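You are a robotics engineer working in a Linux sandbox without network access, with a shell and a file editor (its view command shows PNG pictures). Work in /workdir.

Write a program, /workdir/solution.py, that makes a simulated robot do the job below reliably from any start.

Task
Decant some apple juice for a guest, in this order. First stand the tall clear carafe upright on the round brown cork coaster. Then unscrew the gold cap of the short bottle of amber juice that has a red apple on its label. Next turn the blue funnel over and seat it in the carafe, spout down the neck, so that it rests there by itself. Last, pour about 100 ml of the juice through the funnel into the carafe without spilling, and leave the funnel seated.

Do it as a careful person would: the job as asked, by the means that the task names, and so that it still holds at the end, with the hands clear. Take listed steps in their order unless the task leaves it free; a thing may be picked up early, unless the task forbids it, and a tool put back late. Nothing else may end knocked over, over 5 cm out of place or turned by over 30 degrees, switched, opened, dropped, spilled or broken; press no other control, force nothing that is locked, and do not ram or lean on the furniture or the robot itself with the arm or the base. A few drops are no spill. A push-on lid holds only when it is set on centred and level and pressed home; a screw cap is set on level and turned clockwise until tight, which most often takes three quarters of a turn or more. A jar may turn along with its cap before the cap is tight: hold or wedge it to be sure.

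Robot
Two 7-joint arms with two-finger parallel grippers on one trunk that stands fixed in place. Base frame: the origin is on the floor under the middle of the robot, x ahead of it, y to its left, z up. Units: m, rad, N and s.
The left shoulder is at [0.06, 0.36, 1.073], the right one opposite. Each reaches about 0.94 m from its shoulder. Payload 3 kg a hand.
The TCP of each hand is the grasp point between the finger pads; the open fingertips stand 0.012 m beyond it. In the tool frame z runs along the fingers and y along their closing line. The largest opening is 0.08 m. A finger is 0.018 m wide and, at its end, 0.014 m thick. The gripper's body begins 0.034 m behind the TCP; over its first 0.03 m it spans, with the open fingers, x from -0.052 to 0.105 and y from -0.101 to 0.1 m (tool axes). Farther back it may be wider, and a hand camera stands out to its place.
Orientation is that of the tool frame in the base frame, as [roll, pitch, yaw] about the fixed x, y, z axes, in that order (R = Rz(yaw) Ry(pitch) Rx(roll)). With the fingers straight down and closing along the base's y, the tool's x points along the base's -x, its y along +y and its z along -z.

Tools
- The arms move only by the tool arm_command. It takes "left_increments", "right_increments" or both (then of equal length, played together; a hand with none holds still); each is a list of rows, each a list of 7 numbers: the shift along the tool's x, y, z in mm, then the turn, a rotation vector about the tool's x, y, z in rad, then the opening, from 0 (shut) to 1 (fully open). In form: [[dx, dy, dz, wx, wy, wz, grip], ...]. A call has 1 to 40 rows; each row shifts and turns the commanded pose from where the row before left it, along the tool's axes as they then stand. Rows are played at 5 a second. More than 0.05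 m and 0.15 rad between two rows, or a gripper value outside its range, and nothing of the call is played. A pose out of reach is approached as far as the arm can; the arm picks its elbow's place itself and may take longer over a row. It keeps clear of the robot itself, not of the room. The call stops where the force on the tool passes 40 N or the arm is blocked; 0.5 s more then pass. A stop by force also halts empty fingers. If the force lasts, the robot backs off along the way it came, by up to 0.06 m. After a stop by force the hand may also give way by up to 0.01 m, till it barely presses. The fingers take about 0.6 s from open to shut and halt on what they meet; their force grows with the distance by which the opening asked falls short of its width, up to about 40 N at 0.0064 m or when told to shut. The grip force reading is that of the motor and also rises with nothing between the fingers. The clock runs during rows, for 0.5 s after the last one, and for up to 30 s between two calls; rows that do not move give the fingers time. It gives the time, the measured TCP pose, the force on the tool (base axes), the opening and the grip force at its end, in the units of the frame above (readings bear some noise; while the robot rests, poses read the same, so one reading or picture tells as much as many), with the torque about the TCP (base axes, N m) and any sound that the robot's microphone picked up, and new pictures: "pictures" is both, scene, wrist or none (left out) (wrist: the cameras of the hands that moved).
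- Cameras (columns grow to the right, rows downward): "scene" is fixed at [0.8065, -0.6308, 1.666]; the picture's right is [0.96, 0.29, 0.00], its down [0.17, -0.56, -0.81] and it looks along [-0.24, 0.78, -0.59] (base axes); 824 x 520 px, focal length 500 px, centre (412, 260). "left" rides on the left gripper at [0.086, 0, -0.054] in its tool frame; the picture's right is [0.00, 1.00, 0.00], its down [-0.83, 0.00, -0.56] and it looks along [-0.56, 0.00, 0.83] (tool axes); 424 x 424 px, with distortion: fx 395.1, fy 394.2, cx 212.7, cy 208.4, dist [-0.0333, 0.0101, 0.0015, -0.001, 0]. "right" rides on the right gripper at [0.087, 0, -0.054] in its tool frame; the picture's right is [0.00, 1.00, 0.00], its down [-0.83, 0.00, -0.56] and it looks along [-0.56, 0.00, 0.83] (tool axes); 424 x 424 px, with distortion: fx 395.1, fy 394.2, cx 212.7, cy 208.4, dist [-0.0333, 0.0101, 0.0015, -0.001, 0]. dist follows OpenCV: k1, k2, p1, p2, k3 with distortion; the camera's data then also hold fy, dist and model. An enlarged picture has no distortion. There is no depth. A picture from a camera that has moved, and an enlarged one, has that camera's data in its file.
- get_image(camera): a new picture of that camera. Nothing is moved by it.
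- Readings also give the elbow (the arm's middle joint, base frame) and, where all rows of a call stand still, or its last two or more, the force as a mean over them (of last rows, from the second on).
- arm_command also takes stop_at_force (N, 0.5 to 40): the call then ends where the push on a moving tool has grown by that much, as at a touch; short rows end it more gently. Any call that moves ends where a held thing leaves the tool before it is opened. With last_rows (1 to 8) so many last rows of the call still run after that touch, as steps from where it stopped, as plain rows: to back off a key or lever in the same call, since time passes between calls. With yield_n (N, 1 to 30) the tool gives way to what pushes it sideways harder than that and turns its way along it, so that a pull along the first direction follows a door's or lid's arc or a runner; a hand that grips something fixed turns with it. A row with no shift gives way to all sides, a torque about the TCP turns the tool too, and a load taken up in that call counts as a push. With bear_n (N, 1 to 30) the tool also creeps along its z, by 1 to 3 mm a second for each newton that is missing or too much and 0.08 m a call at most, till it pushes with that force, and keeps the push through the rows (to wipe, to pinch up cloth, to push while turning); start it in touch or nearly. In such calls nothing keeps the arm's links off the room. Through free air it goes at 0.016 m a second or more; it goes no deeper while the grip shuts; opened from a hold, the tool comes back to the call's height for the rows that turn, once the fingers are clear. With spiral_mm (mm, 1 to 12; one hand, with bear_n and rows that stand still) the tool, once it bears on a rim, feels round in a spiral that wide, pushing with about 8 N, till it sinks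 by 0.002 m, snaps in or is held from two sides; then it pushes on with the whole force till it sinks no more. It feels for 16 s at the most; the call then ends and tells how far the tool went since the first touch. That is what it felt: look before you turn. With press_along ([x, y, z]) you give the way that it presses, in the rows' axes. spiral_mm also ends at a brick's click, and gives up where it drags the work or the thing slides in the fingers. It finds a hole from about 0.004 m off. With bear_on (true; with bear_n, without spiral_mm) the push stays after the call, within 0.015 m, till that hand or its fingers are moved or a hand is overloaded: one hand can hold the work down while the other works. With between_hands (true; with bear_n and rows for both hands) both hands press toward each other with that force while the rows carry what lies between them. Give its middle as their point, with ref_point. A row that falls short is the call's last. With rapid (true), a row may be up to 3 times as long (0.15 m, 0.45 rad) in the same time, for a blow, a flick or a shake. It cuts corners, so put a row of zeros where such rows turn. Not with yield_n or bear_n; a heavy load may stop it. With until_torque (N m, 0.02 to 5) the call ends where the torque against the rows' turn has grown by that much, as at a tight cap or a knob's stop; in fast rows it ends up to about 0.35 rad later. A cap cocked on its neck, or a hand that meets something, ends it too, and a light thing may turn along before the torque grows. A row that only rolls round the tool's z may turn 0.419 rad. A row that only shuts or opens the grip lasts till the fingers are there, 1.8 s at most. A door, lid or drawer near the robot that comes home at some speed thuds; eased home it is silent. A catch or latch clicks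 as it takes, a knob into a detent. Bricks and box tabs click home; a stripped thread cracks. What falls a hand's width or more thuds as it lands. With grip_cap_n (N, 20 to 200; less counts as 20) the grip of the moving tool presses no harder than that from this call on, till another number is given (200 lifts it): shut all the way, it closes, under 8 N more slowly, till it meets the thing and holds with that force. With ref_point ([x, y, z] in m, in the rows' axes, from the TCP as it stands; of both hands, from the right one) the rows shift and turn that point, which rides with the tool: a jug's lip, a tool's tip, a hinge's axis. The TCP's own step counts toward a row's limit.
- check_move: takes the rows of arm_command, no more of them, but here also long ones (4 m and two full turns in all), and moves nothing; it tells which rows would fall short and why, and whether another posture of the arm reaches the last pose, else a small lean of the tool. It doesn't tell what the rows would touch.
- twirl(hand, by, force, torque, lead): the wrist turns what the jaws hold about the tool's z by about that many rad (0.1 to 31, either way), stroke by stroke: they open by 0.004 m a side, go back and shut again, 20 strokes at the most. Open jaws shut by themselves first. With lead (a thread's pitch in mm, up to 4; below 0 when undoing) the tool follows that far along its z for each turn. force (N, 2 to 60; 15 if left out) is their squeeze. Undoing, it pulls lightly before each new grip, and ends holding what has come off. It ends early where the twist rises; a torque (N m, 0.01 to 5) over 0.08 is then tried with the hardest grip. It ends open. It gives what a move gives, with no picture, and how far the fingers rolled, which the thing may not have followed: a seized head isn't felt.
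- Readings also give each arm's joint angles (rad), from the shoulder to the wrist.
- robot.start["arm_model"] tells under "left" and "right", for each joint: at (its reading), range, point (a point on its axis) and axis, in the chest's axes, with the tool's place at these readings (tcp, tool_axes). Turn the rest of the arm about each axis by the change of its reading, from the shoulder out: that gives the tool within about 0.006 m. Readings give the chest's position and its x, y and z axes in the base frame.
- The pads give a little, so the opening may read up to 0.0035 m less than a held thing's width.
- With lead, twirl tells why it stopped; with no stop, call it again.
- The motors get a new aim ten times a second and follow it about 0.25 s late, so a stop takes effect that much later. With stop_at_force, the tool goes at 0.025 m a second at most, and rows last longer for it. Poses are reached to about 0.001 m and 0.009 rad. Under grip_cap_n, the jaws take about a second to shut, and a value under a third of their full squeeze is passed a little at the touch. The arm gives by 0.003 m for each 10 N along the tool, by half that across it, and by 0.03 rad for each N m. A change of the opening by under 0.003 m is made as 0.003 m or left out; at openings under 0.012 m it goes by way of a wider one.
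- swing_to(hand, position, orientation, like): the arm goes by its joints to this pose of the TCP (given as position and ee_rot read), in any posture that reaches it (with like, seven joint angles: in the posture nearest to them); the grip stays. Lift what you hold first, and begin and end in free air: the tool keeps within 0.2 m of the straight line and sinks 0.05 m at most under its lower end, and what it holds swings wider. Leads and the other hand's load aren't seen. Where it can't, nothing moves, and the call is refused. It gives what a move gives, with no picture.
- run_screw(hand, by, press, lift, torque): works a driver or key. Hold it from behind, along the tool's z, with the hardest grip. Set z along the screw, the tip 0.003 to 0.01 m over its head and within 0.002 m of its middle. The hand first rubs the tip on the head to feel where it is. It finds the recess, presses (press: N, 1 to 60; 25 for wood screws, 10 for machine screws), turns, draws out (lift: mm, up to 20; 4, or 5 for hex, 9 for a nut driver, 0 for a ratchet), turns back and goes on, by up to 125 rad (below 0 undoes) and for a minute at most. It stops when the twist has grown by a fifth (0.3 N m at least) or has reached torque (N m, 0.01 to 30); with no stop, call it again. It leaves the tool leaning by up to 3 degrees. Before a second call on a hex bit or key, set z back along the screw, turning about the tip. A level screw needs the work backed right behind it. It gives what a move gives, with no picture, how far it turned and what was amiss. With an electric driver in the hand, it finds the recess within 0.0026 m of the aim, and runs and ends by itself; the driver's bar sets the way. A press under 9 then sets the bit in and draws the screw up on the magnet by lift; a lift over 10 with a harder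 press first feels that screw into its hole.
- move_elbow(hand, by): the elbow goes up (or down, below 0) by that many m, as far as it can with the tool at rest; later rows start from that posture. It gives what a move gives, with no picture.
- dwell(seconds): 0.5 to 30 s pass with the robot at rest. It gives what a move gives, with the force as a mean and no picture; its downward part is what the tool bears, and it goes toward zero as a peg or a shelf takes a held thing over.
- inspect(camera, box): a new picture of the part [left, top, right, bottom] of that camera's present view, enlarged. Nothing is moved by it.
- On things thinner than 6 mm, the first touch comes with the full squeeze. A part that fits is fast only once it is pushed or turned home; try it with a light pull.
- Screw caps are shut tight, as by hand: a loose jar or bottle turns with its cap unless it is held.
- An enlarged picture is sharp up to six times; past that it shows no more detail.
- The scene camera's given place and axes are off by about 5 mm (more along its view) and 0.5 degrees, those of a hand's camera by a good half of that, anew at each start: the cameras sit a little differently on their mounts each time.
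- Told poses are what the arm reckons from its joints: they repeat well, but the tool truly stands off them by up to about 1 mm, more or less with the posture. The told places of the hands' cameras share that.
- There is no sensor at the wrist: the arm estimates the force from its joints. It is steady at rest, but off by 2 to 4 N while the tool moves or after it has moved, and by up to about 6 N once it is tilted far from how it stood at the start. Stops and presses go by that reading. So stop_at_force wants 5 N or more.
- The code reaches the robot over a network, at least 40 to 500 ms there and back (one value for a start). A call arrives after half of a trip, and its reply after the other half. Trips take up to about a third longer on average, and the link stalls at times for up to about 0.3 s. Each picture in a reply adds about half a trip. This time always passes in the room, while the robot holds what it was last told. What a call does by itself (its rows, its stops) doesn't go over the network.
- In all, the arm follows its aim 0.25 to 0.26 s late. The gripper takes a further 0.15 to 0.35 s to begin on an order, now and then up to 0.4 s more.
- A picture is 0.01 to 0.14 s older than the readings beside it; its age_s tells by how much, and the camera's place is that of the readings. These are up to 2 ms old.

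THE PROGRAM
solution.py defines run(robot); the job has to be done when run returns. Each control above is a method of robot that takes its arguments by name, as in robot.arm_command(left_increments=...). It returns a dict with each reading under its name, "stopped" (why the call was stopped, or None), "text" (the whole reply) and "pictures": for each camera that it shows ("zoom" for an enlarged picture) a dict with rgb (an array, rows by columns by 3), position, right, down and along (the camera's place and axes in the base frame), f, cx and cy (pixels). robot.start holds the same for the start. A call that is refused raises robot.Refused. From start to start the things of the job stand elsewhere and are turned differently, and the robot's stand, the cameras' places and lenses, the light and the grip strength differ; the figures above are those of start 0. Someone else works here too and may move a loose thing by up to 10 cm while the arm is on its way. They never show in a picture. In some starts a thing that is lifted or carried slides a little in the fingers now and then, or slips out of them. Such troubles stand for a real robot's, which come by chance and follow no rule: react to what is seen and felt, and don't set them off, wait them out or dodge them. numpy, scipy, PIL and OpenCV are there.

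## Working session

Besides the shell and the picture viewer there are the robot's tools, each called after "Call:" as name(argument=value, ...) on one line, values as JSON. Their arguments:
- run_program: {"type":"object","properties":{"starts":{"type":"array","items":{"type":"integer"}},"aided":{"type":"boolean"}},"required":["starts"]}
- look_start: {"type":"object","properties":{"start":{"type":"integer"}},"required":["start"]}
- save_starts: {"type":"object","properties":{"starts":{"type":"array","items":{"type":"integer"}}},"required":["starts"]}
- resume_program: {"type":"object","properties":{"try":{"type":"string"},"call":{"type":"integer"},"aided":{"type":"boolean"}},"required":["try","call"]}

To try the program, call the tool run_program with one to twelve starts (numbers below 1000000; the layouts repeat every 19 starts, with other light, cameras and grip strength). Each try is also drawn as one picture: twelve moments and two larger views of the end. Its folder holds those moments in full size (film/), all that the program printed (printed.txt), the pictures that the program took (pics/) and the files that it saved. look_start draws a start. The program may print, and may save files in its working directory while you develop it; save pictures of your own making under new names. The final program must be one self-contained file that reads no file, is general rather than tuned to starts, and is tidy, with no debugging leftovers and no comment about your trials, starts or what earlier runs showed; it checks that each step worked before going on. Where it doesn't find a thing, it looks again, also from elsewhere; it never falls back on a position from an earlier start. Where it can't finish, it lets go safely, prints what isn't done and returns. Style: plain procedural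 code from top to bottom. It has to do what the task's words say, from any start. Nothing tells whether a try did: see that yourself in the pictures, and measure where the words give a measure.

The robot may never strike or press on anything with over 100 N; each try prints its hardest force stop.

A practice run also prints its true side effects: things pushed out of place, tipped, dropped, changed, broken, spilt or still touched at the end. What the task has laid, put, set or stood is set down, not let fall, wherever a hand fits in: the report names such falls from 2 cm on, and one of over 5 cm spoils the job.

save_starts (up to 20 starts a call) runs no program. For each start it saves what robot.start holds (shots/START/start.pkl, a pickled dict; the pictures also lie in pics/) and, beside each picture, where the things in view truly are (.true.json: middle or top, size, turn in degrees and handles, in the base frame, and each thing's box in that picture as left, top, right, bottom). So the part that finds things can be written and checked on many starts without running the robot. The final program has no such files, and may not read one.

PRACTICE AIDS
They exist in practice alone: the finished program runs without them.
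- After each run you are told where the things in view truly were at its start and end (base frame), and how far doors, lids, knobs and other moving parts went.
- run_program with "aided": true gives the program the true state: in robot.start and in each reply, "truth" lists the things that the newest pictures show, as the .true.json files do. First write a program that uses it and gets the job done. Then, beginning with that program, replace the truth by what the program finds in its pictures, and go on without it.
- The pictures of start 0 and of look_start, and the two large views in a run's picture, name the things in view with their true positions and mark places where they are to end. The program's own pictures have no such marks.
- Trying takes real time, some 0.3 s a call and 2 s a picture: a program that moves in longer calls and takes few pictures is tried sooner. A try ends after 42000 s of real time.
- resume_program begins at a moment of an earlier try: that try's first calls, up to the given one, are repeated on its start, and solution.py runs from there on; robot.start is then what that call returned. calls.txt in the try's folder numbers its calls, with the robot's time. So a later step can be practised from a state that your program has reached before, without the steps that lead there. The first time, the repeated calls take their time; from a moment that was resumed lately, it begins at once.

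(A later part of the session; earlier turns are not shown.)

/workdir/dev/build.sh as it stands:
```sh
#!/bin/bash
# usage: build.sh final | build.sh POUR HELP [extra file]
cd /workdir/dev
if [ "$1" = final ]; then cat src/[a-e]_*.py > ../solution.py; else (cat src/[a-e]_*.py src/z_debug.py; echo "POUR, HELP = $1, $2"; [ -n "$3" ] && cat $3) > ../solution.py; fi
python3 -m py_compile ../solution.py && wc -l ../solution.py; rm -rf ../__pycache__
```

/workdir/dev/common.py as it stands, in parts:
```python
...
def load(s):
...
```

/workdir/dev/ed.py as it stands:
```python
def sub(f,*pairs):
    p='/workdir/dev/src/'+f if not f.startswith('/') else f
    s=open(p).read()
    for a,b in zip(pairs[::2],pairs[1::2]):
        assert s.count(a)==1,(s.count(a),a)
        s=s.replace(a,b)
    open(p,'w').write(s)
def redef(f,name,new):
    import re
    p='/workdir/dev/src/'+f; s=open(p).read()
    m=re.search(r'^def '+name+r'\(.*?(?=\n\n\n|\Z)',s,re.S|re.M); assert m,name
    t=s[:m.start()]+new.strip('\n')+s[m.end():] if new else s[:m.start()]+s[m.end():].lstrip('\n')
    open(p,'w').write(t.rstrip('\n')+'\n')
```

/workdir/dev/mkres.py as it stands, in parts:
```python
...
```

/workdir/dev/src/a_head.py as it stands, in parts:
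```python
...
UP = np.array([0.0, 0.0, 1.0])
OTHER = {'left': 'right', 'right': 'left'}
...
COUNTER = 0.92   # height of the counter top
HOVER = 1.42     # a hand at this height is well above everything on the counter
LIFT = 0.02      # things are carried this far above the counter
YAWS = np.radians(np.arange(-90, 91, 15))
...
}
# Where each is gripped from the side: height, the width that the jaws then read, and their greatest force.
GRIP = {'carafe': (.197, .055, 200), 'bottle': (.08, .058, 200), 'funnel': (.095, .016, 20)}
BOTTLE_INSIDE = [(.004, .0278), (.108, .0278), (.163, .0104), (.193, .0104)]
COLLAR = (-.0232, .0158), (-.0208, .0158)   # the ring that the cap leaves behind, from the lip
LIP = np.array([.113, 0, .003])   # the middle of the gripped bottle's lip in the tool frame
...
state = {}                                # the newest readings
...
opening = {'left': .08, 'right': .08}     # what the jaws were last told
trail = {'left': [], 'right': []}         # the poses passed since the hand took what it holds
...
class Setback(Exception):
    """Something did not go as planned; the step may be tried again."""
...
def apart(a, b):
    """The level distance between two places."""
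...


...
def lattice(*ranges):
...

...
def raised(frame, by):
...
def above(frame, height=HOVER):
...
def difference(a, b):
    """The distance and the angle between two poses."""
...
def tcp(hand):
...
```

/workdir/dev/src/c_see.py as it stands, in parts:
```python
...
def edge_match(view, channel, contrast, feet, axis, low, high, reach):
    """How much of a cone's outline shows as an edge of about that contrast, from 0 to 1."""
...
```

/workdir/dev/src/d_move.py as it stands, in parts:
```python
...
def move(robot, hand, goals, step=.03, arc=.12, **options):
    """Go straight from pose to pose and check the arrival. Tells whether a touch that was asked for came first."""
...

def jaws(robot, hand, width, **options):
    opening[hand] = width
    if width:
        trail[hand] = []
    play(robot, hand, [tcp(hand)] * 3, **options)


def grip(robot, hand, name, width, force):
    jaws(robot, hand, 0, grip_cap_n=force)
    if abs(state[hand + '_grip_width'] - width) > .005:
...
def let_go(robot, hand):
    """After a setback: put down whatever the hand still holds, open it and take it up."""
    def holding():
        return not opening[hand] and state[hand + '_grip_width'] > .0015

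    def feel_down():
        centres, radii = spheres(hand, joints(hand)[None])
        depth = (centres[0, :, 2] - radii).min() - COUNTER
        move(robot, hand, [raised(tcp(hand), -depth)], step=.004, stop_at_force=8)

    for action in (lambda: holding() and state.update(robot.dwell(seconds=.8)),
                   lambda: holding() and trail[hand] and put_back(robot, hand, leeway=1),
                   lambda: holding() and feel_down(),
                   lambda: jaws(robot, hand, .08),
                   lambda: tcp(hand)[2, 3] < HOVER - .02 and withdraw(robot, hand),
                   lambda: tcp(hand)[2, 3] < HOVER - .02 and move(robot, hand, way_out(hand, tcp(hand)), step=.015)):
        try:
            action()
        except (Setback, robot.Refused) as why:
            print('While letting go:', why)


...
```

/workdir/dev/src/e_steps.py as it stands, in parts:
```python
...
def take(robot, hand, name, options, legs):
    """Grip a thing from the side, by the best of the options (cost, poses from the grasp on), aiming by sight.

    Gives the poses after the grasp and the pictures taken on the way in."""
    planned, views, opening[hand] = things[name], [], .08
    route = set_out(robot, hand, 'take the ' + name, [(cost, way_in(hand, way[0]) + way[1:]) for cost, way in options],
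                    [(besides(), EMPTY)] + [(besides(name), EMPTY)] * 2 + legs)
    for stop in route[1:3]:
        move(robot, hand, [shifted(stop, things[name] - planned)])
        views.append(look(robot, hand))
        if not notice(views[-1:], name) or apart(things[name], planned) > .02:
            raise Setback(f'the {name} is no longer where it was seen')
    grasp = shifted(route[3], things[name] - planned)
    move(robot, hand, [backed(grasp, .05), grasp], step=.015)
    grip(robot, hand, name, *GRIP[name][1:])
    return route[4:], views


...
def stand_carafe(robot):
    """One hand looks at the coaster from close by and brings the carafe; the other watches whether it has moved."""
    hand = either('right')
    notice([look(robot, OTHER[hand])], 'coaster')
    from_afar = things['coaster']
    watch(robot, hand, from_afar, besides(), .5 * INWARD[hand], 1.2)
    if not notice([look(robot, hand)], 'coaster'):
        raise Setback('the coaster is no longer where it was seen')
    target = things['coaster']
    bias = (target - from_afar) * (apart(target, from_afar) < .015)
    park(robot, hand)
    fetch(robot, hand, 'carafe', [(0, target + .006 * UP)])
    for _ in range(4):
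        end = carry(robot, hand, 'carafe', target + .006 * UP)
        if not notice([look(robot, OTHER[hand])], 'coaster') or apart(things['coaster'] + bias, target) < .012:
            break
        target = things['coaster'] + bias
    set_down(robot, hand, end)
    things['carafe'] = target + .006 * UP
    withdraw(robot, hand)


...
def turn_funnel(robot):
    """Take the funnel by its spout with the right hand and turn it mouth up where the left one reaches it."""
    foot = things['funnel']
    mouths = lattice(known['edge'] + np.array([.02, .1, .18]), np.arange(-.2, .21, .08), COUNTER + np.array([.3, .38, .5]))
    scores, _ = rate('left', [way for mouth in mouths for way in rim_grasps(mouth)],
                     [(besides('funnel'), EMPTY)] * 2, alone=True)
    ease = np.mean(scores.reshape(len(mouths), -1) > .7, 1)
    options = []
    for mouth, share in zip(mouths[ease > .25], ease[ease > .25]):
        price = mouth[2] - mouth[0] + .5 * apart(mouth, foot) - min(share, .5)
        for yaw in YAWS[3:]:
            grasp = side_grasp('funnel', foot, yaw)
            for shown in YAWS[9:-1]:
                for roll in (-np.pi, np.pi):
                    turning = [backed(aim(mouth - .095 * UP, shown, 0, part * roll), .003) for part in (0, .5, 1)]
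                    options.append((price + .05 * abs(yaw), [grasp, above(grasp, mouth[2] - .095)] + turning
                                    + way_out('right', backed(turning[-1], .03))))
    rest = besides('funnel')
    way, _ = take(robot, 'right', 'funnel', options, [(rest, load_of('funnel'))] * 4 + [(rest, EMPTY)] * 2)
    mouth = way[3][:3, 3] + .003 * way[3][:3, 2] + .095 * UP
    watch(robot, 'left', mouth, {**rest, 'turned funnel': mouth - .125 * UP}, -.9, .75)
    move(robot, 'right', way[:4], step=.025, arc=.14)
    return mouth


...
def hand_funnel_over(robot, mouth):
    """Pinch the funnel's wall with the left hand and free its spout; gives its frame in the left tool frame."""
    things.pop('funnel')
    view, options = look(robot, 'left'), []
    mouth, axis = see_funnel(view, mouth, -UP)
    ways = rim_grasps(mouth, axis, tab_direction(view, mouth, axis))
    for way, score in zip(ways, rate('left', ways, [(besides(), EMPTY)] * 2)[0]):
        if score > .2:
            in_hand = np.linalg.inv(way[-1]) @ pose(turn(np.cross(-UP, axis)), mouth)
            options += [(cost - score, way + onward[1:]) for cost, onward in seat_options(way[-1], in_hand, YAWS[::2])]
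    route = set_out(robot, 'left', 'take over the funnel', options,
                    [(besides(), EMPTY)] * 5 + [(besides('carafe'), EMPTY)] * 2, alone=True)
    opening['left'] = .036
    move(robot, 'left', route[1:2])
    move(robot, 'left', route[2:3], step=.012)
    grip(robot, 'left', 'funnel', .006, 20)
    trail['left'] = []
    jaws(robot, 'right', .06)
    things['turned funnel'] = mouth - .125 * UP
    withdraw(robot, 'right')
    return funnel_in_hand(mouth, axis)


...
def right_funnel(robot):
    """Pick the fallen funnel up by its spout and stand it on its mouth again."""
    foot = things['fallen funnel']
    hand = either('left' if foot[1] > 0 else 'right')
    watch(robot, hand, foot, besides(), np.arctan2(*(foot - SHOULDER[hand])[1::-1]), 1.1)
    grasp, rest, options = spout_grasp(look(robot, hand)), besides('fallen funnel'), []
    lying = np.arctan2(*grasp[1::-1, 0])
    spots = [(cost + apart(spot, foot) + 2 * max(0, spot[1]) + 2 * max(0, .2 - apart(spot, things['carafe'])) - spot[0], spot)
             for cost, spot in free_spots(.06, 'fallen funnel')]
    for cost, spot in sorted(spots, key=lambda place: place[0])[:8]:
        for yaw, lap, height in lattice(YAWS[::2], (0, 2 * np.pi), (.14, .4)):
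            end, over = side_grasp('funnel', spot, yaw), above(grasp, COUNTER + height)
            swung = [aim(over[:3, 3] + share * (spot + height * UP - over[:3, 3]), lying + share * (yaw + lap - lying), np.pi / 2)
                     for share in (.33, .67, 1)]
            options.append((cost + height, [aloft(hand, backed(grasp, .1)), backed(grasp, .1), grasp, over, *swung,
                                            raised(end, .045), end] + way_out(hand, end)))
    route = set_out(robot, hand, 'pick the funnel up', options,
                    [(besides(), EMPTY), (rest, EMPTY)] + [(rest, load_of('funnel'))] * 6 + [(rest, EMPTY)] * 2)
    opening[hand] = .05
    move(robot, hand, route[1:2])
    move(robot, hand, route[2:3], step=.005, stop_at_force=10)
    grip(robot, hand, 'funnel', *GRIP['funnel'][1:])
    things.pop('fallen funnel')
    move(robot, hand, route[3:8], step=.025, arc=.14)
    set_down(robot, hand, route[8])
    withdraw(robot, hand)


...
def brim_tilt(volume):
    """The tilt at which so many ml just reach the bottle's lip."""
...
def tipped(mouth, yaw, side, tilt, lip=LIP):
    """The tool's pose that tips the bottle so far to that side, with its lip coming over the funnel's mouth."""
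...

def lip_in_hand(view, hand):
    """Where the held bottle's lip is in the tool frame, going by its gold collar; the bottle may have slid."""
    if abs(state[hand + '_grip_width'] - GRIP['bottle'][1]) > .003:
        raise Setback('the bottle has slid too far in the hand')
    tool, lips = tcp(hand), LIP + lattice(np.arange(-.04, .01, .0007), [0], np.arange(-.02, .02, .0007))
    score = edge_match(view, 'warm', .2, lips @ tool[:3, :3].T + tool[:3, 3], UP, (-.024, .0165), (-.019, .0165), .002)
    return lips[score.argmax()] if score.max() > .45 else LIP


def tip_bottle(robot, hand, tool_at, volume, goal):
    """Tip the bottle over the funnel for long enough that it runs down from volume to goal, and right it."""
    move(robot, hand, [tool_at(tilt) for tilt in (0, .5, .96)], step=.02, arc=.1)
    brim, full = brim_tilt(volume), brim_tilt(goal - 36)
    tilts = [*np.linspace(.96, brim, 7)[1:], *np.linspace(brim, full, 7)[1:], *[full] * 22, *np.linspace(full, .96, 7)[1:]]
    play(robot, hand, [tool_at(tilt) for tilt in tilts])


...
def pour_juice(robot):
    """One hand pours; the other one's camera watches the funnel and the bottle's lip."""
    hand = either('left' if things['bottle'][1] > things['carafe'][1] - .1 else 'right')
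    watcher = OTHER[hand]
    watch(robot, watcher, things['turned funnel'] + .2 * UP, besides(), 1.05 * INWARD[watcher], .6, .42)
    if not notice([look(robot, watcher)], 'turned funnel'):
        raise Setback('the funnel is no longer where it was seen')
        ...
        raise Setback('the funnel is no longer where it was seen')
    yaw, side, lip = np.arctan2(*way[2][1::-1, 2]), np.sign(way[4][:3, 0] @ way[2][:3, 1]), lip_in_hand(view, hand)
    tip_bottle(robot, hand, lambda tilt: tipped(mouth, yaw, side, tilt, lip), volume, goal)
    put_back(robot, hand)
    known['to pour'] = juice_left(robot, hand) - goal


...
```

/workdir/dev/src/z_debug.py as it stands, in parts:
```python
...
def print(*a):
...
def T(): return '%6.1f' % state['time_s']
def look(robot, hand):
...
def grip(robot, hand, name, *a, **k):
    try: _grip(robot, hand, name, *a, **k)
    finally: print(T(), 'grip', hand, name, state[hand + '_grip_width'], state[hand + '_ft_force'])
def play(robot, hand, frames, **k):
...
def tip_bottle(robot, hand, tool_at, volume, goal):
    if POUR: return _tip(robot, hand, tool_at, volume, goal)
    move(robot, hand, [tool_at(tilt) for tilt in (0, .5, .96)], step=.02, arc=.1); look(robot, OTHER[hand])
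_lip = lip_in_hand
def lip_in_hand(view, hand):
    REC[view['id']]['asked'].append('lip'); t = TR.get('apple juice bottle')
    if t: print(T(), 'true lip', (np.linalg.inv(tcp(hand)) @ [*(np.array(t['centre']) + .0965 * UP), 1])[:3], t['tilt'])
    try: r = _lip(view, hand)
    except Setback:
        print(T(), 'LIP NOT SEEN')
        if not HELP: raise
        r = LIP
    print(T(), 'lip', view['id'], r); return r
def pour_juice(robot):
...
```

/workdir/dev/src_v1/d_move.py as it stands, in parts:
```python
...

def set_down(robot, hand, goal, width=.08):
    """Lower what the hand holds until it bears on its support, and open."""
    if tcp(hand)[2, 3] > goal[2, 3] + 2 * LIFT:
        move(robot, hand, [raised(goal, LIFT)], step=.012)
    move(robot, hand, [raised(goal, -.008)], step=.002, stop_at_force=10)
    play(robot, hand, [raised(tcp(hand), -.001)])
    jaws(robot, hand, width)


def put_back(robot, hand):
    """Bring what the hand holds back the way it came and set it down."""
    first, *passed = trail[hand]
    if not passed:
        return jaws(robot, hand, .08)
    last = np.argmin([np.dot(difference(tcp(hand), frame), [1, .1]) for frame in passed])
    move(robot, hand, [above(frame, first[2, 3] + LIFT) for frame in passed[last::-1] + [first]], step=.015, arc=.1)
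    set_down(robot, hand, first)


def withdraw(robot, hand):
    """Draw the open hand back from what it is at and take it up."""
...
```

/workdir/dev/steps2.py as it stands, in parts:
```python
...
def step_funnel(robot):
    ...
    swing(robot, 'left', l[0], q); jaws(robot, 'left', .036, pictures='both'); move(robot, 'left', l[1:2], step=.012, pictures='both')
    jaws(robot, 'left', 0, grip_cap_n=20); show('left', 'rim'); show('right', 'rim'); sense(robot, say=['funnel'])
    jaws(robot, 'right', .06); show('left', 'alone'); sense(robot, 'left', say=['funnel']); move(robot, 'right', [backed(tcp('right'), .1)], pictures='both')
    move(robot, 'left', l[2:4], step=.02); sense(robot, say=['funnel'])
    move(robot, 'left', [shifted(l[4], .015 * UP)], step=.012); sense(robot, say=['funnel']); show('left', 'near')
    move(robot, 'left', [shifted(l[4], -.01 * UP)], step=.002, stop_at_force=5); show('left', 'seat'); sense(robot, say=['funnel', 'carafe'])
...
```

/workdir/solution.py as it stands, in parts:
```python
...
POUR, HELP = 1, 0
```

```bash
cd /workdir/dev; awk '$2>225 && $2<290' ../runs/023_start3/calls.txt | tr '\n' ';'; grep -h "grip right funnel" ../runs/0*/log.txt | awk '{printf "%s ", $5}'; echo; grep -h "grip left funnel" ../runs/0*/log.txt | awk '{printf "%s ", $5}'; echo; grep -c "left the tool" ../runs/0[12]*/log.txt | grep -v ":0"; grep -h "left the tool" ../runs/0[12]*/log.txt | grep ">>" | cut -c1-40,85-200; cat sl.sh
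```

```text
85 225.3 s arm_command;86 228.6 s swing_to;87 232.3 s swing_to;88 232.5 s get_image;89 232.8 s get_image;90 253.4 s check_move;91 259.1 s arm_command;92 262.0 s arm_command;93 262.2 s get_image;94 263.8 s arm_command;95 263.9 s get_image;96 266.8 s arm_command;97 272.7 s arm_command;98 273.3 s check_move;99 276.4 s arm_command;100 279.1 s arm_command;101 283.1 s arm_command;102 284.8 s arm_command;103 285.1 s check_move;104 286.8 s arm_command;105 289.3 s arm_command;0.0161 0.0165 0.0162 0.0162 0.016 0.0168 0.0163 0.0163 0.0162 0.0164 0.0168 0.0168 0.0165 0.0166 0.0167 0.0165 0.0165 0.0166 0.0171 0.0168 0.0166 
0.0046 0.0048 0.0047 0.0045 0.0032 0.0031 0.003 0.0046 0.0029 0.0045 0.003 0.0029 0.0029 0.0048 0.0046 0.0029 0.0046 0.0029 0.003 
../runs/018_start0/log.txt:2
../runs/018_start3/log.txt:2
../runs/023_start3/log.txt:2
../runs/023_start6/log.txt:2
 237.4   >> right stopped in row 33 (rigcomm ['heard: thud'] to go [ 0.   0.3 -0.1] at [ 0.76  -0.123  1.125] F [-1.5, -3.7, 0.5] w 0.0
 173.8   >> right stopped in row 20 (rigcomm ['heard: thud'] to go [   1.6   -0.5 -115. ] at [ 0.586 -0.299  1.07 ] F [-0.6, 0.2, 2.5] w 0.0034
 283.1   >> right stopped in row 16 (rigcomm ['heard: thud'] to go [0.5 0.6 0.2] at [ 0.706 -0.123  1.125] F [1.4, 0.8, -0.7] w 0.0046
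 484.1   >> left stopped in row 6 (left man [] to go [ 80.8 -60.7  95.8] at [0.689 0.303 1.101] F [-0.1, -4.7, 0.4] w 0.0344
sed 's/stopped in row \([0-9]*\) ([a-z]* hand): the force on the tool changed by as muc\?h\?/touch \1/; s/  */ /g; s/apple juice //' | cut -c1-${1:-170}
```

```bash
cd /workdir/dev; python3 mkres.py 23 3 "
    for w in (.019,.018,.0175,.017,.0165,.016,.015):
        jaws(robot,'right',.03); jaws(robot,'right',w); builtins.print(w,state['right_grip_width'],state['right_gripper_force'],end=' | ')
        g=tcp('right'); move(robot,'right',[raised(g,.015)]); look(robot,'right'); builtins.print(state['right_grip_width'],state['right_gripper_force'],TR['funnel']['centre'],TR['funnel']['tilt'])
        move(robot,'right',[g])
"; ./build.sh 0 0 res.py
```

```text
1270 ../solution.py
```

Call:
resume_program(try="023_start3", call=96, aided=true)

```text
start 3: the program crashed; ended at 300 s after 30 calls; force stops 0; side effects: funnel is still touched; picture: runs/024_start3/film.png
truly, at the start (base frame, m): carafe middle [0.595, -0.03, 1.045], turned -90.0 degrees; coaster middle [0.67, 0.136, 0.923], turned 145.0 degrees; apple juice bottle middle [0.727, 0.484, 1.016], turned 9.0 degrees; funnel middle [0.715, -0.16, 0.982], turned -90.0 degrees; apple juice bottle cap middle [0.727, 0.484, 1.106], turned 9.0 degrees
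truly, at the end (base frame, m): carafe middle [0.663, 0.139, 1.051], turned -90.0 degrees; coaster middle [0.67, 0.136, 0.923], turned 145.0 degrees; apple juice bottle middle [0.641, 0.348, 1.016], turned -14.0 degrees; funnel middle [0.715, -0.161, 0.982], turned -90.0 degrees; bar spoon middle [0.89, -0.011, 0.932], turned -95.0 degrees; cocktail strainer middle [0.994, -0.289, 0.927], turned -82.0 degrees; measuring teaspoon middle [0.849, 0.235, 0.923], turned -81.0 degrees; measuring tablespoon middle [0.933, 0.226, 0.925], turned -86.0 degrees
0.019 0.0189 0.1 | 0.0189 0.1 [0.715, -0.16, 0.982] 0
0.018 0.0178 0.0 | 0.0178 0.0 [0.715, -0.16, 0.982] 0
0.0175 0.0178 0.0 | 0.0178 0.0 [0.715, -0.16, 0.982] 0
0.017 0.0173 1.6 | 0.0173 1.7 [0.715, -0.16, 0.998] 0
0.0165 0.0171 4.8 | 0.0171 4.6 [0.715, -0.16, 0.997] 0
0.016 0.0171 10.8 | 0.0161 5.2 [0.715, -0.161, 0.983] 0
Traceback (most recent call last):
  File "solution.py", line 1255, in run
    try: _run(robot)
         ~~~~^^^^^^^
  File "solution.py", line 1269, in _run
    move(robot,'right',[g])
    ~~~~^^^^^^^^^^^^^^^^^^^
  File "solution.py", line 544, in move
    touched = play(robot, hand, frames[1:], **options)
  File "solution.py", line 1225, in play
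    try: return _play(robot, hand, frames, **k)
                ~~~~~^^^^^^^^^^^^^^^^^^^^^^^^^^
  File "solution.py", line 531, in play
    raise Setback(state['stopped'])
<run_path>.Setback: stopped in row 1 (right hand): the held thing left the tool; the commanded pose is now the measured one
```

```bash
cd /workdir/dev; grep -n "COLLAR" src/*.py | cut -c1-120; python3 mkres.py 23 3 "
    known['cap off']=True; things.update(funnel=np.array([.721,-.146,.92]))
    jaws(robot,'right',.0165); g=tcp('right'); builtins.print(state['right_grip_width'],state['right_gripper_force'])
    mouth=np.array([.706,-.12,1.17]); way=[above(g,mouth[2]-.095)]+[backed(aim(mouth-.095*UP,np.radians(60),0,p*-np.pi),.003) for p in (0,.25,.5,.75,1)]
    try:
        for f in way:
            move(robot,'right',[f],step=.025,arc=.14); look(robot,'right'); builtins.print(state['right_grip_width'],state['right_gripper_force'],(np.linalg.inv(tcp('right'))@[*TR['funnel']['centre'],1])[:3],TR['funnel']['tilt'])
    except Setback as e:
        robot.dwell(seconds=3); builtins.print(e)
"; ./build.sh 0 0 res.py
```

```text
src/a_head.py:29:COLLAR = (-.0232, .0158), (-.0208, .0158)   # the ring that the cap leaves behind, from the lip
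src/c_see.py:90:    collar = edge_match(view, 'amber', .3, lips, UP, *COLLAR, .002)
1274 ../solution.py
```

Call:
resume_program(try="023_start3", call=96, aided=true)

```text
start 3: the program ran to its end; ended at 278 s after 7 calls; force stops 0; side effects: none; picture: runs/025_start3/film.png
truly, at the start (base frame, m): carafe middle [0.595, -0.03, 1.045], turned -90.0 degrees; coaster middle [0.67, 0.136, 0.923], turned 145.0 degrees; apple juice bottle middle [0.727, 0.484, 1.016], turned 9.0 degrees; funnel middle [0.715, -0.16, 0.982], turned -90.0 degrees; apple juice bottle cap middle [0.727, 0.484, 1.106], turned 9.0 degrees
truly, at the end (base frame, m): carafe middle [0.663, 0.139, 1.051], turned -90.0 degrees; coaster middle [0.67, 0.136, 0.923], turned 145.0 degrees; apple juice bottle middle [0.641, 0.348, 1.016], turned -14.0 degrees; funnel middle [0.803, -0.194, 0.982], turned -28.0 degrees; bar spoon middle [0.89, -0.011, 0.932], turned -95.0 degrees; ice tongs middle [0.858, -0.415, 0.931], turned -87.0 degrees; cocktail strainer middle [0.994, -0.289, 0.927], turned -82.0 degrees; measuring teaspoon middle [0.849, 0.235, 0.923], turned -81.0 degrees; measuring tablespoon middle [0.933, 0.226, 0.925], turned -86.0 degrees
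0.0171 4.6
0.0171 5.1 [-0.032  0.006 -0.011] 0
0.0171 4.9 [-0.032  0.006 -0.011] 0
stopped in row 6 (right hand): the held thing left the tool; the commanded pose is now the measured one
```

```bash
cd /workdir/dev; for d in ../runs/0{15,16,17,18,19,20,21,23}_start{0,3,6}; do [ -f $d/log.txt ] && { echo "== $d"; grep -E "grip |fit funnel|>>|Setback" $d/log.txt | sed 's/stopped in row \([0-9]*\) ([a-z]* hand): the force on the tool changed by as muc\?h\?/touch/; s/  */ /g; s/ at \[.*\] F.* w / w /; s/score.*//; s/ \[[-0-9., ]*\]$//' | cut -c1-120; }; done | head -120
```

```text
== ../runs/018_start0
 41.8 grip right carafe 0.0552
 48.8 >> right touch [] to go [-0.7 -0.3 -8.5] w 0.0549
 86.0 grip left bottle 0.0588
 99.6 >> left touch [] to go [-0.9 0.4 -7.8] w 0.0588
 110.1 grip left bottle 0.0591
 151.6 >> right [] to go [ 0.1 0.3 -1. ] w 0.0303
 167.1 >> right touch [] to go [ 0. 1.5 -7.1] w 0.0303
 189.3 >> left touch [] to go [-0.3 -0.9 -8.7] w 0.0591
 230.4 grip right funnel 0.0162
 237.4 >> right stopped in row 33 (right hand): the held thing left the tool; the comm ['heard: thud'] to go [ 0. 0.3 -0
Setback: stopped in row 33 (right hand): the held thing left the tool; the commanded pose is now the measured one
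 239.2 >> right ['heard: thud'] to go [ 0.1 -0.2 0. ] w 0.0795
== ../runs/018_start3
 45.2 grip right carafe 0.055
 53.6 >> right touch [] to go [ 0. -0.4 -8. ] w 0.055
 93.1 grip left bottle 0.0587
 108.0 >> left touch [] to go [ 0.9 -0.1 -8.1] w 0.058
 119.6 grip left bottle 0.0579
 163.0 >> right [] to go [ 0.1 0.3 -0.4] w 0.0304
 173.8 >> right stopped in row 20 (right hand): the held thing left the tool; the comm ['heard: thud'] to go [ 1.6 -0.5 
Setback: stopped in row 20 (right hand): the held thing left the tool; the commanded pose is now the measured one
 181.5 >> right [] to go [-0.3 -0.1 -0. ] w 0.0
 204.2 >> left touch [] to go [ -0.2 0.1 -13.1] w 0.0573
 250.7 grip right funnel 0.0168
 266.4 fit funnel 17 shift [-2.9 -6.4 -6.1] axis [ 0.038 -0.028 -0.999] 
 279.5 grip left funnel 0.0032
 299.3 fit funnel 18 shift [-2. 4.2 1.2] axis [-0.08 0.002 -0.997] 
 305.7 >> left [] to go [-0.1 -0.1 -1.5] w 0.0029
 347.0 grip left bottle 0.0573
 371.9 >> left touch [] to go [ -0.3 1. -17.6] w 0.0573
== ../runs/018_start6
 39.1 grip right carafe 0.0551
 47.5 >> right touch [] to go [ 0.5 0.1 -7.8] w 0.0549
 85.9 grip left bottle 0.0584
 95.7 >> left touch [] to go [ 0. -0.6 -10.8] w 0.0573
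 105.7 grip left bottle 0.0583
 147.7 >> right [] to go [-0.1 0.2 0.1] w 0.0295
 164.7 >> right touch [] to go [ 0.5 0.7 -10. ] w 0.0294
 181.1 >> left touch [] to go [ 0.2 0. -28.3] w 0.0578
 223.6 grip right funnel 0.0163
 237.8 fit funnel 17 shift [-1.9 -7.2 0. ] axis [ 0.033 -0.035 -0.999] 
 249.5 grip left funnel 0.003
 269.0 fit funnel 18 shift [-3.1 6.5 3.5] axis [-0.048 -0.054 -0.997] 
 275.4 >> left [] to go [-0.5 -0.7 0.4] w 0.0029
 315.5 grip left bottle 0.0579
 340.1 >> left touch [] to go [ 0.7 -0.4 -7.6] w 0.0579
== ../runs/019_start0
== ../runs/020_start0
== ../runs/021_start0
== ../runs/023_start0
 45.2 grip right carafe 0.0549
 51.9 >> right touch [] to go [-1.1 -0. -8.4] w 0.0549
 98.1 grip left bottle 0.0579
 103.9 >> left touch [] to go [-0.3 0.1 -7.7] w 0.0579
 145.9 grip right bottle 0.0579
 183.6 >> left [] to go [-0.1 0.1 -1.3] w 0.0306
 192.4 >> left touch [] to go [-0.1 -0.5 -6.9] w 0.0306
 247.8 grip right funnel 0.0168
 260.2 fit funnel 20 shift [ 0.5 -7.8 -5.5] axis [ 0.015 -0.011 -1. ] 
 272.1 grip left funnel 0.0045
 291.0 fit funnel 21 shift [-2.1 1.9 2.1] axis [ 0.074 -0.117 -0.99 ] 
 298.8 fit funnel 22 shift [ 0.9 2.2 -1.5] axis [-0.016 -0.064 -0.998] 
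 305.2 >> left [] to go [-0.1 -0.7 -0.7] w 0.0045
 348.3 grip left bottle 0.0591
Setback: the left arm fell short of where it was sent
 374.6 >> left stopped in row 2 (left hand): the force on the tool passed its limit a [] to go [ -5.1 2.6 144.2] w 0.050
 375.7 >> left touch [] to go [ -0.2 0. -73.7] w 0.0504
Setback: the bottle is no longer where it was seen
Setback: the bottle is no longer where it was seen
Setback: the bottle is no longer where it was seen
== ../runs/023_start3
 50.7 grip right carafe 0.055
 57.1 >> right touch [] to go [ -0.2 -1.2 -22.5] w 0.0603
 107.9 grip left bottle 0.0587
 113.1 >> left touch [] to go [ 0. 0.1 -28.7] w 0.0582
 159.0 grip right bottle 0.0574
 198.9 >> left [] to go [0.3 0. 0.5] w 0.0304
 208.7 >> left touch [] to go [-0.5 -0.5 -7.5] w 0.0303
 272.7 grip right funnel 0.0171
 283.1 >> right stopped in row 16 (right hand): the held thing left the tool; the comm ['heard: thud'] to go [0.5 0.6 0.
Setback: stopped in row 16 (right hand): the held thing left the tool; the commanded pose is now the measured one
Setback: the right arm finds no clear way to pick the funnel up
Setback: the left arm finds no clear way to get a view
Setback: the right arm finds no clear way to pick the funnel up
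== ../runs/023_start6
 43.1 grip right carafe 0.055
 51.2 >> right touch [] to go [-0.2 0.1 -7.9] w 0.055
 100.7 grip left bottle 0.0588
 105.8 >> left touch [] to go [ 0.7 -0.2 -27.8] w 0.0588
 148.7 grip right bottle 0.0591
 189.5 >> left [] to go [-0.6 0.2 -0.1] w 0.0302
 197.8 >> left touch [] to go [-0.4 0.3 -7.9] w 0.0302
 255.1 grip right funnel 0.0166
 266.9 fit funnel 20 shift [ 1.3 -6.8 -0.4] axis [ 0.033 -0.025 -0.999] 
 278.7 grip left funnel 0.003
 297.3 fit funnel 21 shift [-5. 1.1 4.7] axis [-0.05 0.002 -0.999] 
 304.0 >> left [] to go [-1.2 -0.4 0. ] w 0.003
 345.4 grip left bottle 0.0573
Setback: the bottle has slid too far in the hand
 368.6 >> left touch [] to go [ -3.2 -1.3 -57.7] w 0.0509
 410.6 grip left bottle 0.0574
 437.0 >> left touch [] to go [-0.7 1.1 -7.9] w 0.0573
 482.6 grip left bottle 0.059
 484.1 >> left stopped in row 6 (left hand): the held thing left the tool; the comman [] to go [ 80.8 -60.7 95.8] w 0.03
Setback: stopped in row 6 (left hand): the held thing left the tool; the commanded pose is now the measured one
 497.3 >> left touch [] to go [ 0.7 1.2 -109.9] w 0.0248
 538.7 grip left bottle 0.0587
 564.0 >> left touch [] to go [ -1.3 0.3 -21.6] w 0.0586
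```

```bash
cd /workdir/dev; cat > e2.py <<'E'
from ed import *
sub('a_head.py',
"""# Where each is gripped from the side: height, the width that the jaws then read, and their greatest force.
GRIP = {'carafe': (.197, .055, 200), 'bottle': (.08, .058, 200), 'funnel': (.095, .016, 20)}""",
"""# Where each is gripped from the side: the height, and the width that the jaws then read.
GRIP = {'carafe': (.197, .055), 'bottle': (.08, .058), 'funnel': (.095, .017)}""",
"LIFT = 0.02      #","LIFT = 0.025     #")
redef('d_move.py','jaws','''
def jaws(robot, hand, width, **options):
    opening[hand], trail[hand] = width, []
    play(robot, hand, [tcp(hand)] * 3, **options)


def holding(hand):
    return state[hand + '_gripper_force'] > 3 and state[hand + '_grip_width'] > max(.0015, opening[hand])
''')
redef('d_move.py','grip','''
def grip(robot, hand, name):
    """Close the jaws on a thing. The funnel's spout is only nipped, since its taper would shoot out of a hard grip."""
    for width in GRIP[name][1] - np.arange(.0005, .003, .0005) if name == 'funnel' else [0]:
        if opening[hand] < width + .004:   # the jaws make no small steps
            jaws(robot, hand, width + .005)
        jaws(robot, hand, width, grip_cap_n=200)
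        if holding(hand) and abs(state[hand + '_grip_width'] - GRIP[name][1]) < .005:
            trail[hand] = [tcp(hand)]
            return
    raise Setback(f'the {hand} hand did not get hold of the {name}')
''')
redef('d_move.py','set_down','''
def set_down(robot, hand, goal, width=.08):
    """Lower what the hand holds until it bears on its support, which comes early if it has slid, and open."""
    if tcp(hand)[2, 3] > goal[2, 3] + .11:
        move(robot, hand, [raised(goal, .11)], step=.02)
    move(robot, hand, [raised(goal, -.008)], step=.0025, stop_at_force=10)
    play(robot, hand, [raised(tcp(hand), -.001)])
    jaws(robot, hand, width)
''')
redef('d_move.py','put_back','''
def put_back(robot, hand):
    """Bring what the hand holds back the way it came and set it down."""
    first, *passed = trail[hand]
    if not passed:
        return jaws(robot, hand, .08)
    if apart(tcp(hand)[:3, 3], first[:3, 3]) > .005 or difference(tcp(hand), first)[1] > .1:
        last = np.argmin([np.dot(difference(tcp(hand), frame), [1, .1]) for frame in passed])
        move(robot, hand, [above(frame, first[2, 3] + LIFT) for frame in passed[last::-1]], step=.02)
    set_down(robot, hand, first)
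''')
sub('d_move.py',"""    def holding():
        return not opening[hand] and state[hand + '_grip_width'] > .0015

""","","holding() and state","holding(hand) and state","holding() and trail[hand] and put_back(robot, hand, leeway=1)","holding(hand) and trail[hand] and put_back(robot, hand)","holding() and feel","holding(hand) and feel")
sub('e_steps.py',"grip(robot, hand, name, *GRIP[name][1:])","grip(robot, hand, name)",
"""    grip(robot, 'left', 'funnel', .006, 20)
    trail['left'] = []
""","""    jaws(robot, 'left', 0, grip_cap_n=20)
    if not holding('left') or state['left_grip_width'] > .011:
        raise Setback('the left hand did not get hold of the funnel')
""","grip(robot, hand, 'funnel', *GRIP['funnel'][1:])","grip(robot, hand, 'funnel')",
"""np.array([.02, .1, .18]), np.arange(-.2, .21, .08), COUNTER + np.array([.3, .38, .5]))""",
"""np.array([.03, .1, .15]), np.arange(-.2, .21, .08), COUNTER + np.array([.245, .31, .38, .5]))""",
"brim_tilt(goal - 36)","brim_tilt(goal - 41)",
"""    move(robot, hand, [tool_at(tilt) for tilt in (0, .5, .96)], step=.02, arc=.1)
    brim""","    brim",
"""    yaw, side, lip = np.arctan2(*way[2][1::-1, 2]), np.sign(way[4][:3, 0] @ way[2][:3, 1]), lip_in_hand(view, hand)
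""","""    yaw, side = np.arctan2(*way[2][1::-1, 2]), np.sign(way[4][:3, 0] @ way[2][:3, 1])
    lip = lip_in_hand(view, hand, LIP, .02)
    move(robot, hand, [tipped(mouth, yaw, side, tilt, lip) for tilt in (0, .5, .96)], step=.02, arc=.1)
    lip_in_hand(look(robot, watcher), hand, lip, .004)
""")
redef('e_steps.py','lip_in_hand','''
def lip_in_hand(view, hand, lip, sway):
    """Where the held bottle's lip is in the tool frame, going by its collar. A setback if the bottle has slid far."""
    shifts = lattice(np.arange(-.06, .01, .001), (-.002, 0, .002), np.arange(-sway, sway, .001))
    axes, origin = tcp(hand)[:3, :3], tcp(hand)[:3, 3]
    score = edge_match(view, 'warm', .2, origin + (lip + shifts) @ axes.T, axes[:, 0], *COLLAR, .002)
    shift = shifts[np.argmax(score - 2 * np.abs(shifts[:, 0]))]
    if score.max() < .35 or shift[0] < -.022 or abs(state[hand + '_grip_width'] - GRIP['bottle'][1]) > .003:
        raise Setback('the bottle has slid too far in the hand')
    return lip + shift
''')
sub('z_debug.py',"    move(robot, hand, [tool_at(tilt) for tilt in (0, .5, .96)], step=.02, arc=.1); look(robot, OTHER[hand])\n","",
"def lip_in_hand(view, hand):","def lip_in_hand(view, hand, *a):",
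"""    if t: print(T(), 'true lip', (np.linalg.inv(tcp(hand)) @ [*(np.array(t['centre']) + .0965 * UP), 1])[:3], t['tilt'])
    try: r = _lip(view, hand)
    except Setback:
        print(T(), 'LIP NOT SEEN')
        if not HELP: raise
        r = LIP
""","""    if t: print(T(), 'true lip', (np.linalg.inv(tcp(hand)) @ [*(np.array(t['centre']) + .0965 * tcp(hand)[:3, 0]), 1])[:3], t['tilt'])
    r = _lip(view, hand, *a)
""","state[hand + '_grip_width'], state[hand + '_ft_force'])","state[hand + '_grip_width'], opening[hand], state[hand + '_gripper_force'])")
E
python3 e2.py; cat mall.sh; sed -n 1,200p mock.py
```

```text
export OMP_NUM_THREADS=1 OPENBLAS_NUM_THREADS=1; cd /workdir/dev
(timeout 570 python3 mock.py "range(0,10)" $1 > o1.txt 2>&1 & timeout 570 python3 mock.py "range(10,19)" $1 > o2.txt 2>&1; wait); cat o1.txt o2.txt | sed 's/array//g' | cut -c1-380
"""Kinematic mock: checks that plans exist on all layouts (optionally with things moved)."""
import sys,time,glob
from common import *
SRC=''.join(open(f).read() for f in sorted(glob.glob('/workdir/dev/src/[a-e]_*.py')))
SRC=SRC.replace('        scores[which[i]], ways','        MARG[which[i]]=(margins[i].round(2).tolist(),arrived[lead[i]].round(2).tolist()); scores[which[i]], ways')+'\nMARG={}\n'
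def trial(s,seed=None,verbose=False):
    g={}; exec(compile(SRC,'sol','exec'),g)
    d,t=load(s); R=g['Rotation']; UP=g['UP']; state=g['state']; things=g['things']
    T={k:np.array([*t[n]['centre'][:2],.92]) for k,n in dict(carafe='carafe',coaster='coaster',bottle='apple juice bottle',funnel='funnel').items()}
    T['funnel'][1]+=.01; edge=T['carafe'][0]-.06; log=[]
    if seed is not None:
        rng=np.random.default_rng(seed*100+s); n=rng.choice(list(T))
        while True:
            a=rng.uniform(0,7); p=T[n]+rng.uniform(.05,.1)*np.array([np.cos(a),np.sin(a),0]); r=g['PROFILE'][n][0][1]
            if edge+r<p[0]<edge+.29-r and all(np.linalg.norm(p-T[k])>r+g['PROFILE'][k][0][1]+.025 for k in T if k!=n): break
        T[n]=p; log.append(f'[{n}->{p[:2].round(2)}]')
    class Robot:
        class Refused(Exception): pass
        start=d
        q={h:np.array(d[h+'_joint angles']) for h in ('left','right')}
        def rep(s,h,stopped=None):
            M=g['chain'](h,s.q[h][None])[0][0]
            return {h+'_position':M[:3,3],h+'_ee_rot':R.from_matrix(M[:3,:3]).as_euler('xyz'),h+'_joint angles':s.q[h].copy(),'stopped':stopped}
        def get_image(s,camera): return {'pictures':{camera:None}}
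        def swing_to(s,hand,position,orientation,like):
            Q=np.linspace(s.q[hand],like,30); C,r=g['spheres'](hand,Q); (O,),Or=g['spheres'](g['OTHER'][hand],s.q[g['OTHER'][hand]][None])
            gap=g['room'](C,r,g['besides']()).min(); o=(np.linalg.norm(C[:,:,None]-O,axis=3)-Or-r[:,None]).min()
            if gap<.05 or o<.03: log.append(f'!swing {hand} gap {gap:.2f} other {o:.2f}')
            s.q[hand]=g['solve'](hand,g['pose'](R.from_euler('xyz',orientation).as_matrix(),position)[None],np.array(like)[None],20)[0][0]; return s.rep(hand)
        def dwell(s,**k): return {}
        def check_move(s,**k): return {'text':'every row is in reach'}
        def twirl(s,hand,**k): s.q[hand][6]=-3.08; return s.rep(hand,'it has come off')
        def arm_command(s,**k):
            h='left' if 'left_increments' in k else 'right'; M=g['tcp'](h)
            for r in k[h+'_increments']:
                assert np.linalg.norm(r[:3])<=50 and np.linalg.norm(r[3:6])<=.15,r
                M=M@g['pose'](g['turn'](r[3:6]),np.array(r[:3])/1000); s.q[h]=g['solve'](h,M[None],s.q[h][None],3)[0][0]
            return s.rep(h)
    def notice(views,name):
        if name in('turned funnel','fallen funnel'): return name in things
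        if name=='funnel' and 'turned funnel' in things: return False
        things.setdefault(name,T[name]); return True
    def grip(robot,hand,*a,**k): g['opening'][hand]=0; g['trail'][hand]=[g['tcp'](hand)]
    choose=g['set_out']; rate=g['rate']; last={}
    def rate2(*a,**k):
        r=rate(*a,**k); last['r']=r; return r
    def choose2(robot,hand,purpose,options,*a,**k):
        last['p']=purpose; t0=time.time(); route=choose(robot,hand,purpose,options,*a,**k)
        i=[o[1] is route for o in options].index(True); sc=last['r'][0]
        if verbose: print(f'   {hand} {purpose}: n={len(options)} ok={(sc>.7).sum()} score={sc[i]:.2f} cost={options[i][0]:.2f} {time.time()-t0:.1f}s', [(*f[:3,3].round(2).tolist(),int(np.degrees(np.arctan2(f[1,2],f[0,2])))) for f in route[-6::2]])
        if 'look over' in purpose and np.abs(robot.q[hand][[2,4]]).max()>.6: log.append(f'park {robot.q[hand].round(1)}')
        if 'reach the cap' in purpose: log.append(f'{hand[0]}T{route[2][:2,3].round(2)}')
        if 'carry' in purpose: log.append(f'{purpose[10:13]} {np.linalg.norm((route[5]-route[0])[:3,3]):.2f} c{options[i][0]:.2f}')
        if sc[i]<.5: log.append(f'{hand[0]}:{purpose}/{len(route)}={sc[i]:.2f} '+["joint","room","low","other","miss","jump"][np.argmin(g["MARG"][i][0])]+(str(g["MARG"][i]) if verbose else ""))
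        return route
    levels=[.098,.057]
    g.update(notice=notice,grip=grip,look=lambda *a:None,prepare=lambda *a:None,calibrate=lambda *a:np.zeros(3),counter_edge=lambda v:edge,set_out=choose2,rate=rate2,
        see_funnel=lambda v,m,a:(m,a),lip_in_hand=lambda *v:g['LIP'],juice_level=lambda *a:levels.pop(0) if len(levels)>1 else levels[0],print=lambda *a:log.append('** '+' '.join(map(str,a))))
    fs=g['free_spots']
    def free(*r): g['known']['views']=[]; return [(0,p) for _,p in fs(*r)]
    g['free_spots']=free
    def tab(v,m,a):
        M=g['tcp']('right')@np.linalg.inv(g['trail']['right'][0]); return M[:3,:3]@[0,-1,0]
    g['tab_direction']=tab
    def let_go(robot,hand,n=[0],f=g['let_go']):
        n[0]+=1
        if n[0]>4: raise StopIteration
        f(robot,hand)
    g['let_go']=let_go
    t0=time.time()
    try: g['run'](Robot())
    except StopIteration: log.append('FAILED')
    print(s,seed,'%.0fs'%(time.time()-t0),' | '.join(log),flush=True)
import warnings; warnings.simplefilter('ignore')
if __name__=='__main__':
    for s in eval(sys.argv[1]): trial(s,eval(sys.argv[2]) if len(sys.argv)>2 else None,len(sys.argv)>3)
```

```bash
cd /workdir/dev; python3 - <<'E'
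from ed import *
sub('d_move.py',"state[hand + '_grip_width'] > max(.0015, opening[hand])",".0015 < state[hand + '_grip_width'] < .075")
sub('/workdir/dev/mock.py',"'stopped':stopped}","'stopped':stopped,h+'_grip_width':.004 if not g['opening'][h] else .08,h+'_gripper_force':20*(not g['opening'][h])}")
E
bash mall.sh
```

```text
0 None 31s car 0.14 c0.05 | bot 0.10 c0.08 | lT[0.7 0.3]
1 None 35s r:take the carafe/11=0.36 room | car 0.21 c0.28 | r:carry the carafe/8=0.38 room | bot 0.09 c0.05 | lT[ 0.6  -0.05]
2 None 36s car 0.19 c0.06 | bot 0.10 c0.06 | lT[0.74 0.25]
3 None 32s car 0.18 c0.05 | bot 0.16 c0.08 | r:take the bottle/4=0.45 other | lT[0.64 0.35]
4 None 34s car 0.21 c0.05 | bot 0.06 c0.07 | lT[0.64 0.35]
5 None 28s car 0.14 c0.05 | bot 0.14 c0.10 | lT[0.6  0.25]
6 None 35s car 0.20 c0.05 | bot 0.16 c0.07 | lT[0.7 0.3]
7 None 33s car 0.19 c0.05 | bot 0.14 c0.07 | lT[0.64 0.25]
8 None 22s car 0.18 c0.06 | lT[0.7  0.13]
9 None 20s car 0.15 c0.07 | lT[0.7  0.24]
10 None 31s car 0.32 c0.08 | l:take the bottle/11=0.39 joint | bot 0.40 c0.61 | l:carry the bottle/8=0.41 joint | l:draw back/3=0.45 joint | lT[0.6 0.1] | l:draw back/3=0.39 room
11 None 34s car 0.20 c0.05 | bot 0.02 c0.08 | r:take the bottle/4=0.45 other | lT[0.64 0.35]
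12 None 26s car 0.20 c0.09 | lT[0.56 0.04]
13 None 25s car 0.17 c0.06 | lT[0.68 0.19]
14 None 24s car 0.17 c0.05 | lT[0.67 0.19]
15 None 34s car 0.18 c0.06 | bot 0.14 c0.07 | lT[0.74 0.25]
16 None 22s car 0.19 c0.05 | lT[0.68 0.28]
17 None 28s car 0.22 c0.11 | bot 0.29 c0.11 | lT[ 0.64 -0.05]
18 None 33s car 0.16 c0.05 | bot 0.04 c0.07 | lT[0.64 0.35]
```

```bash
cd /workdir/dev; ./build.sh 1 0
```

```text
1264 ../solution.py
```

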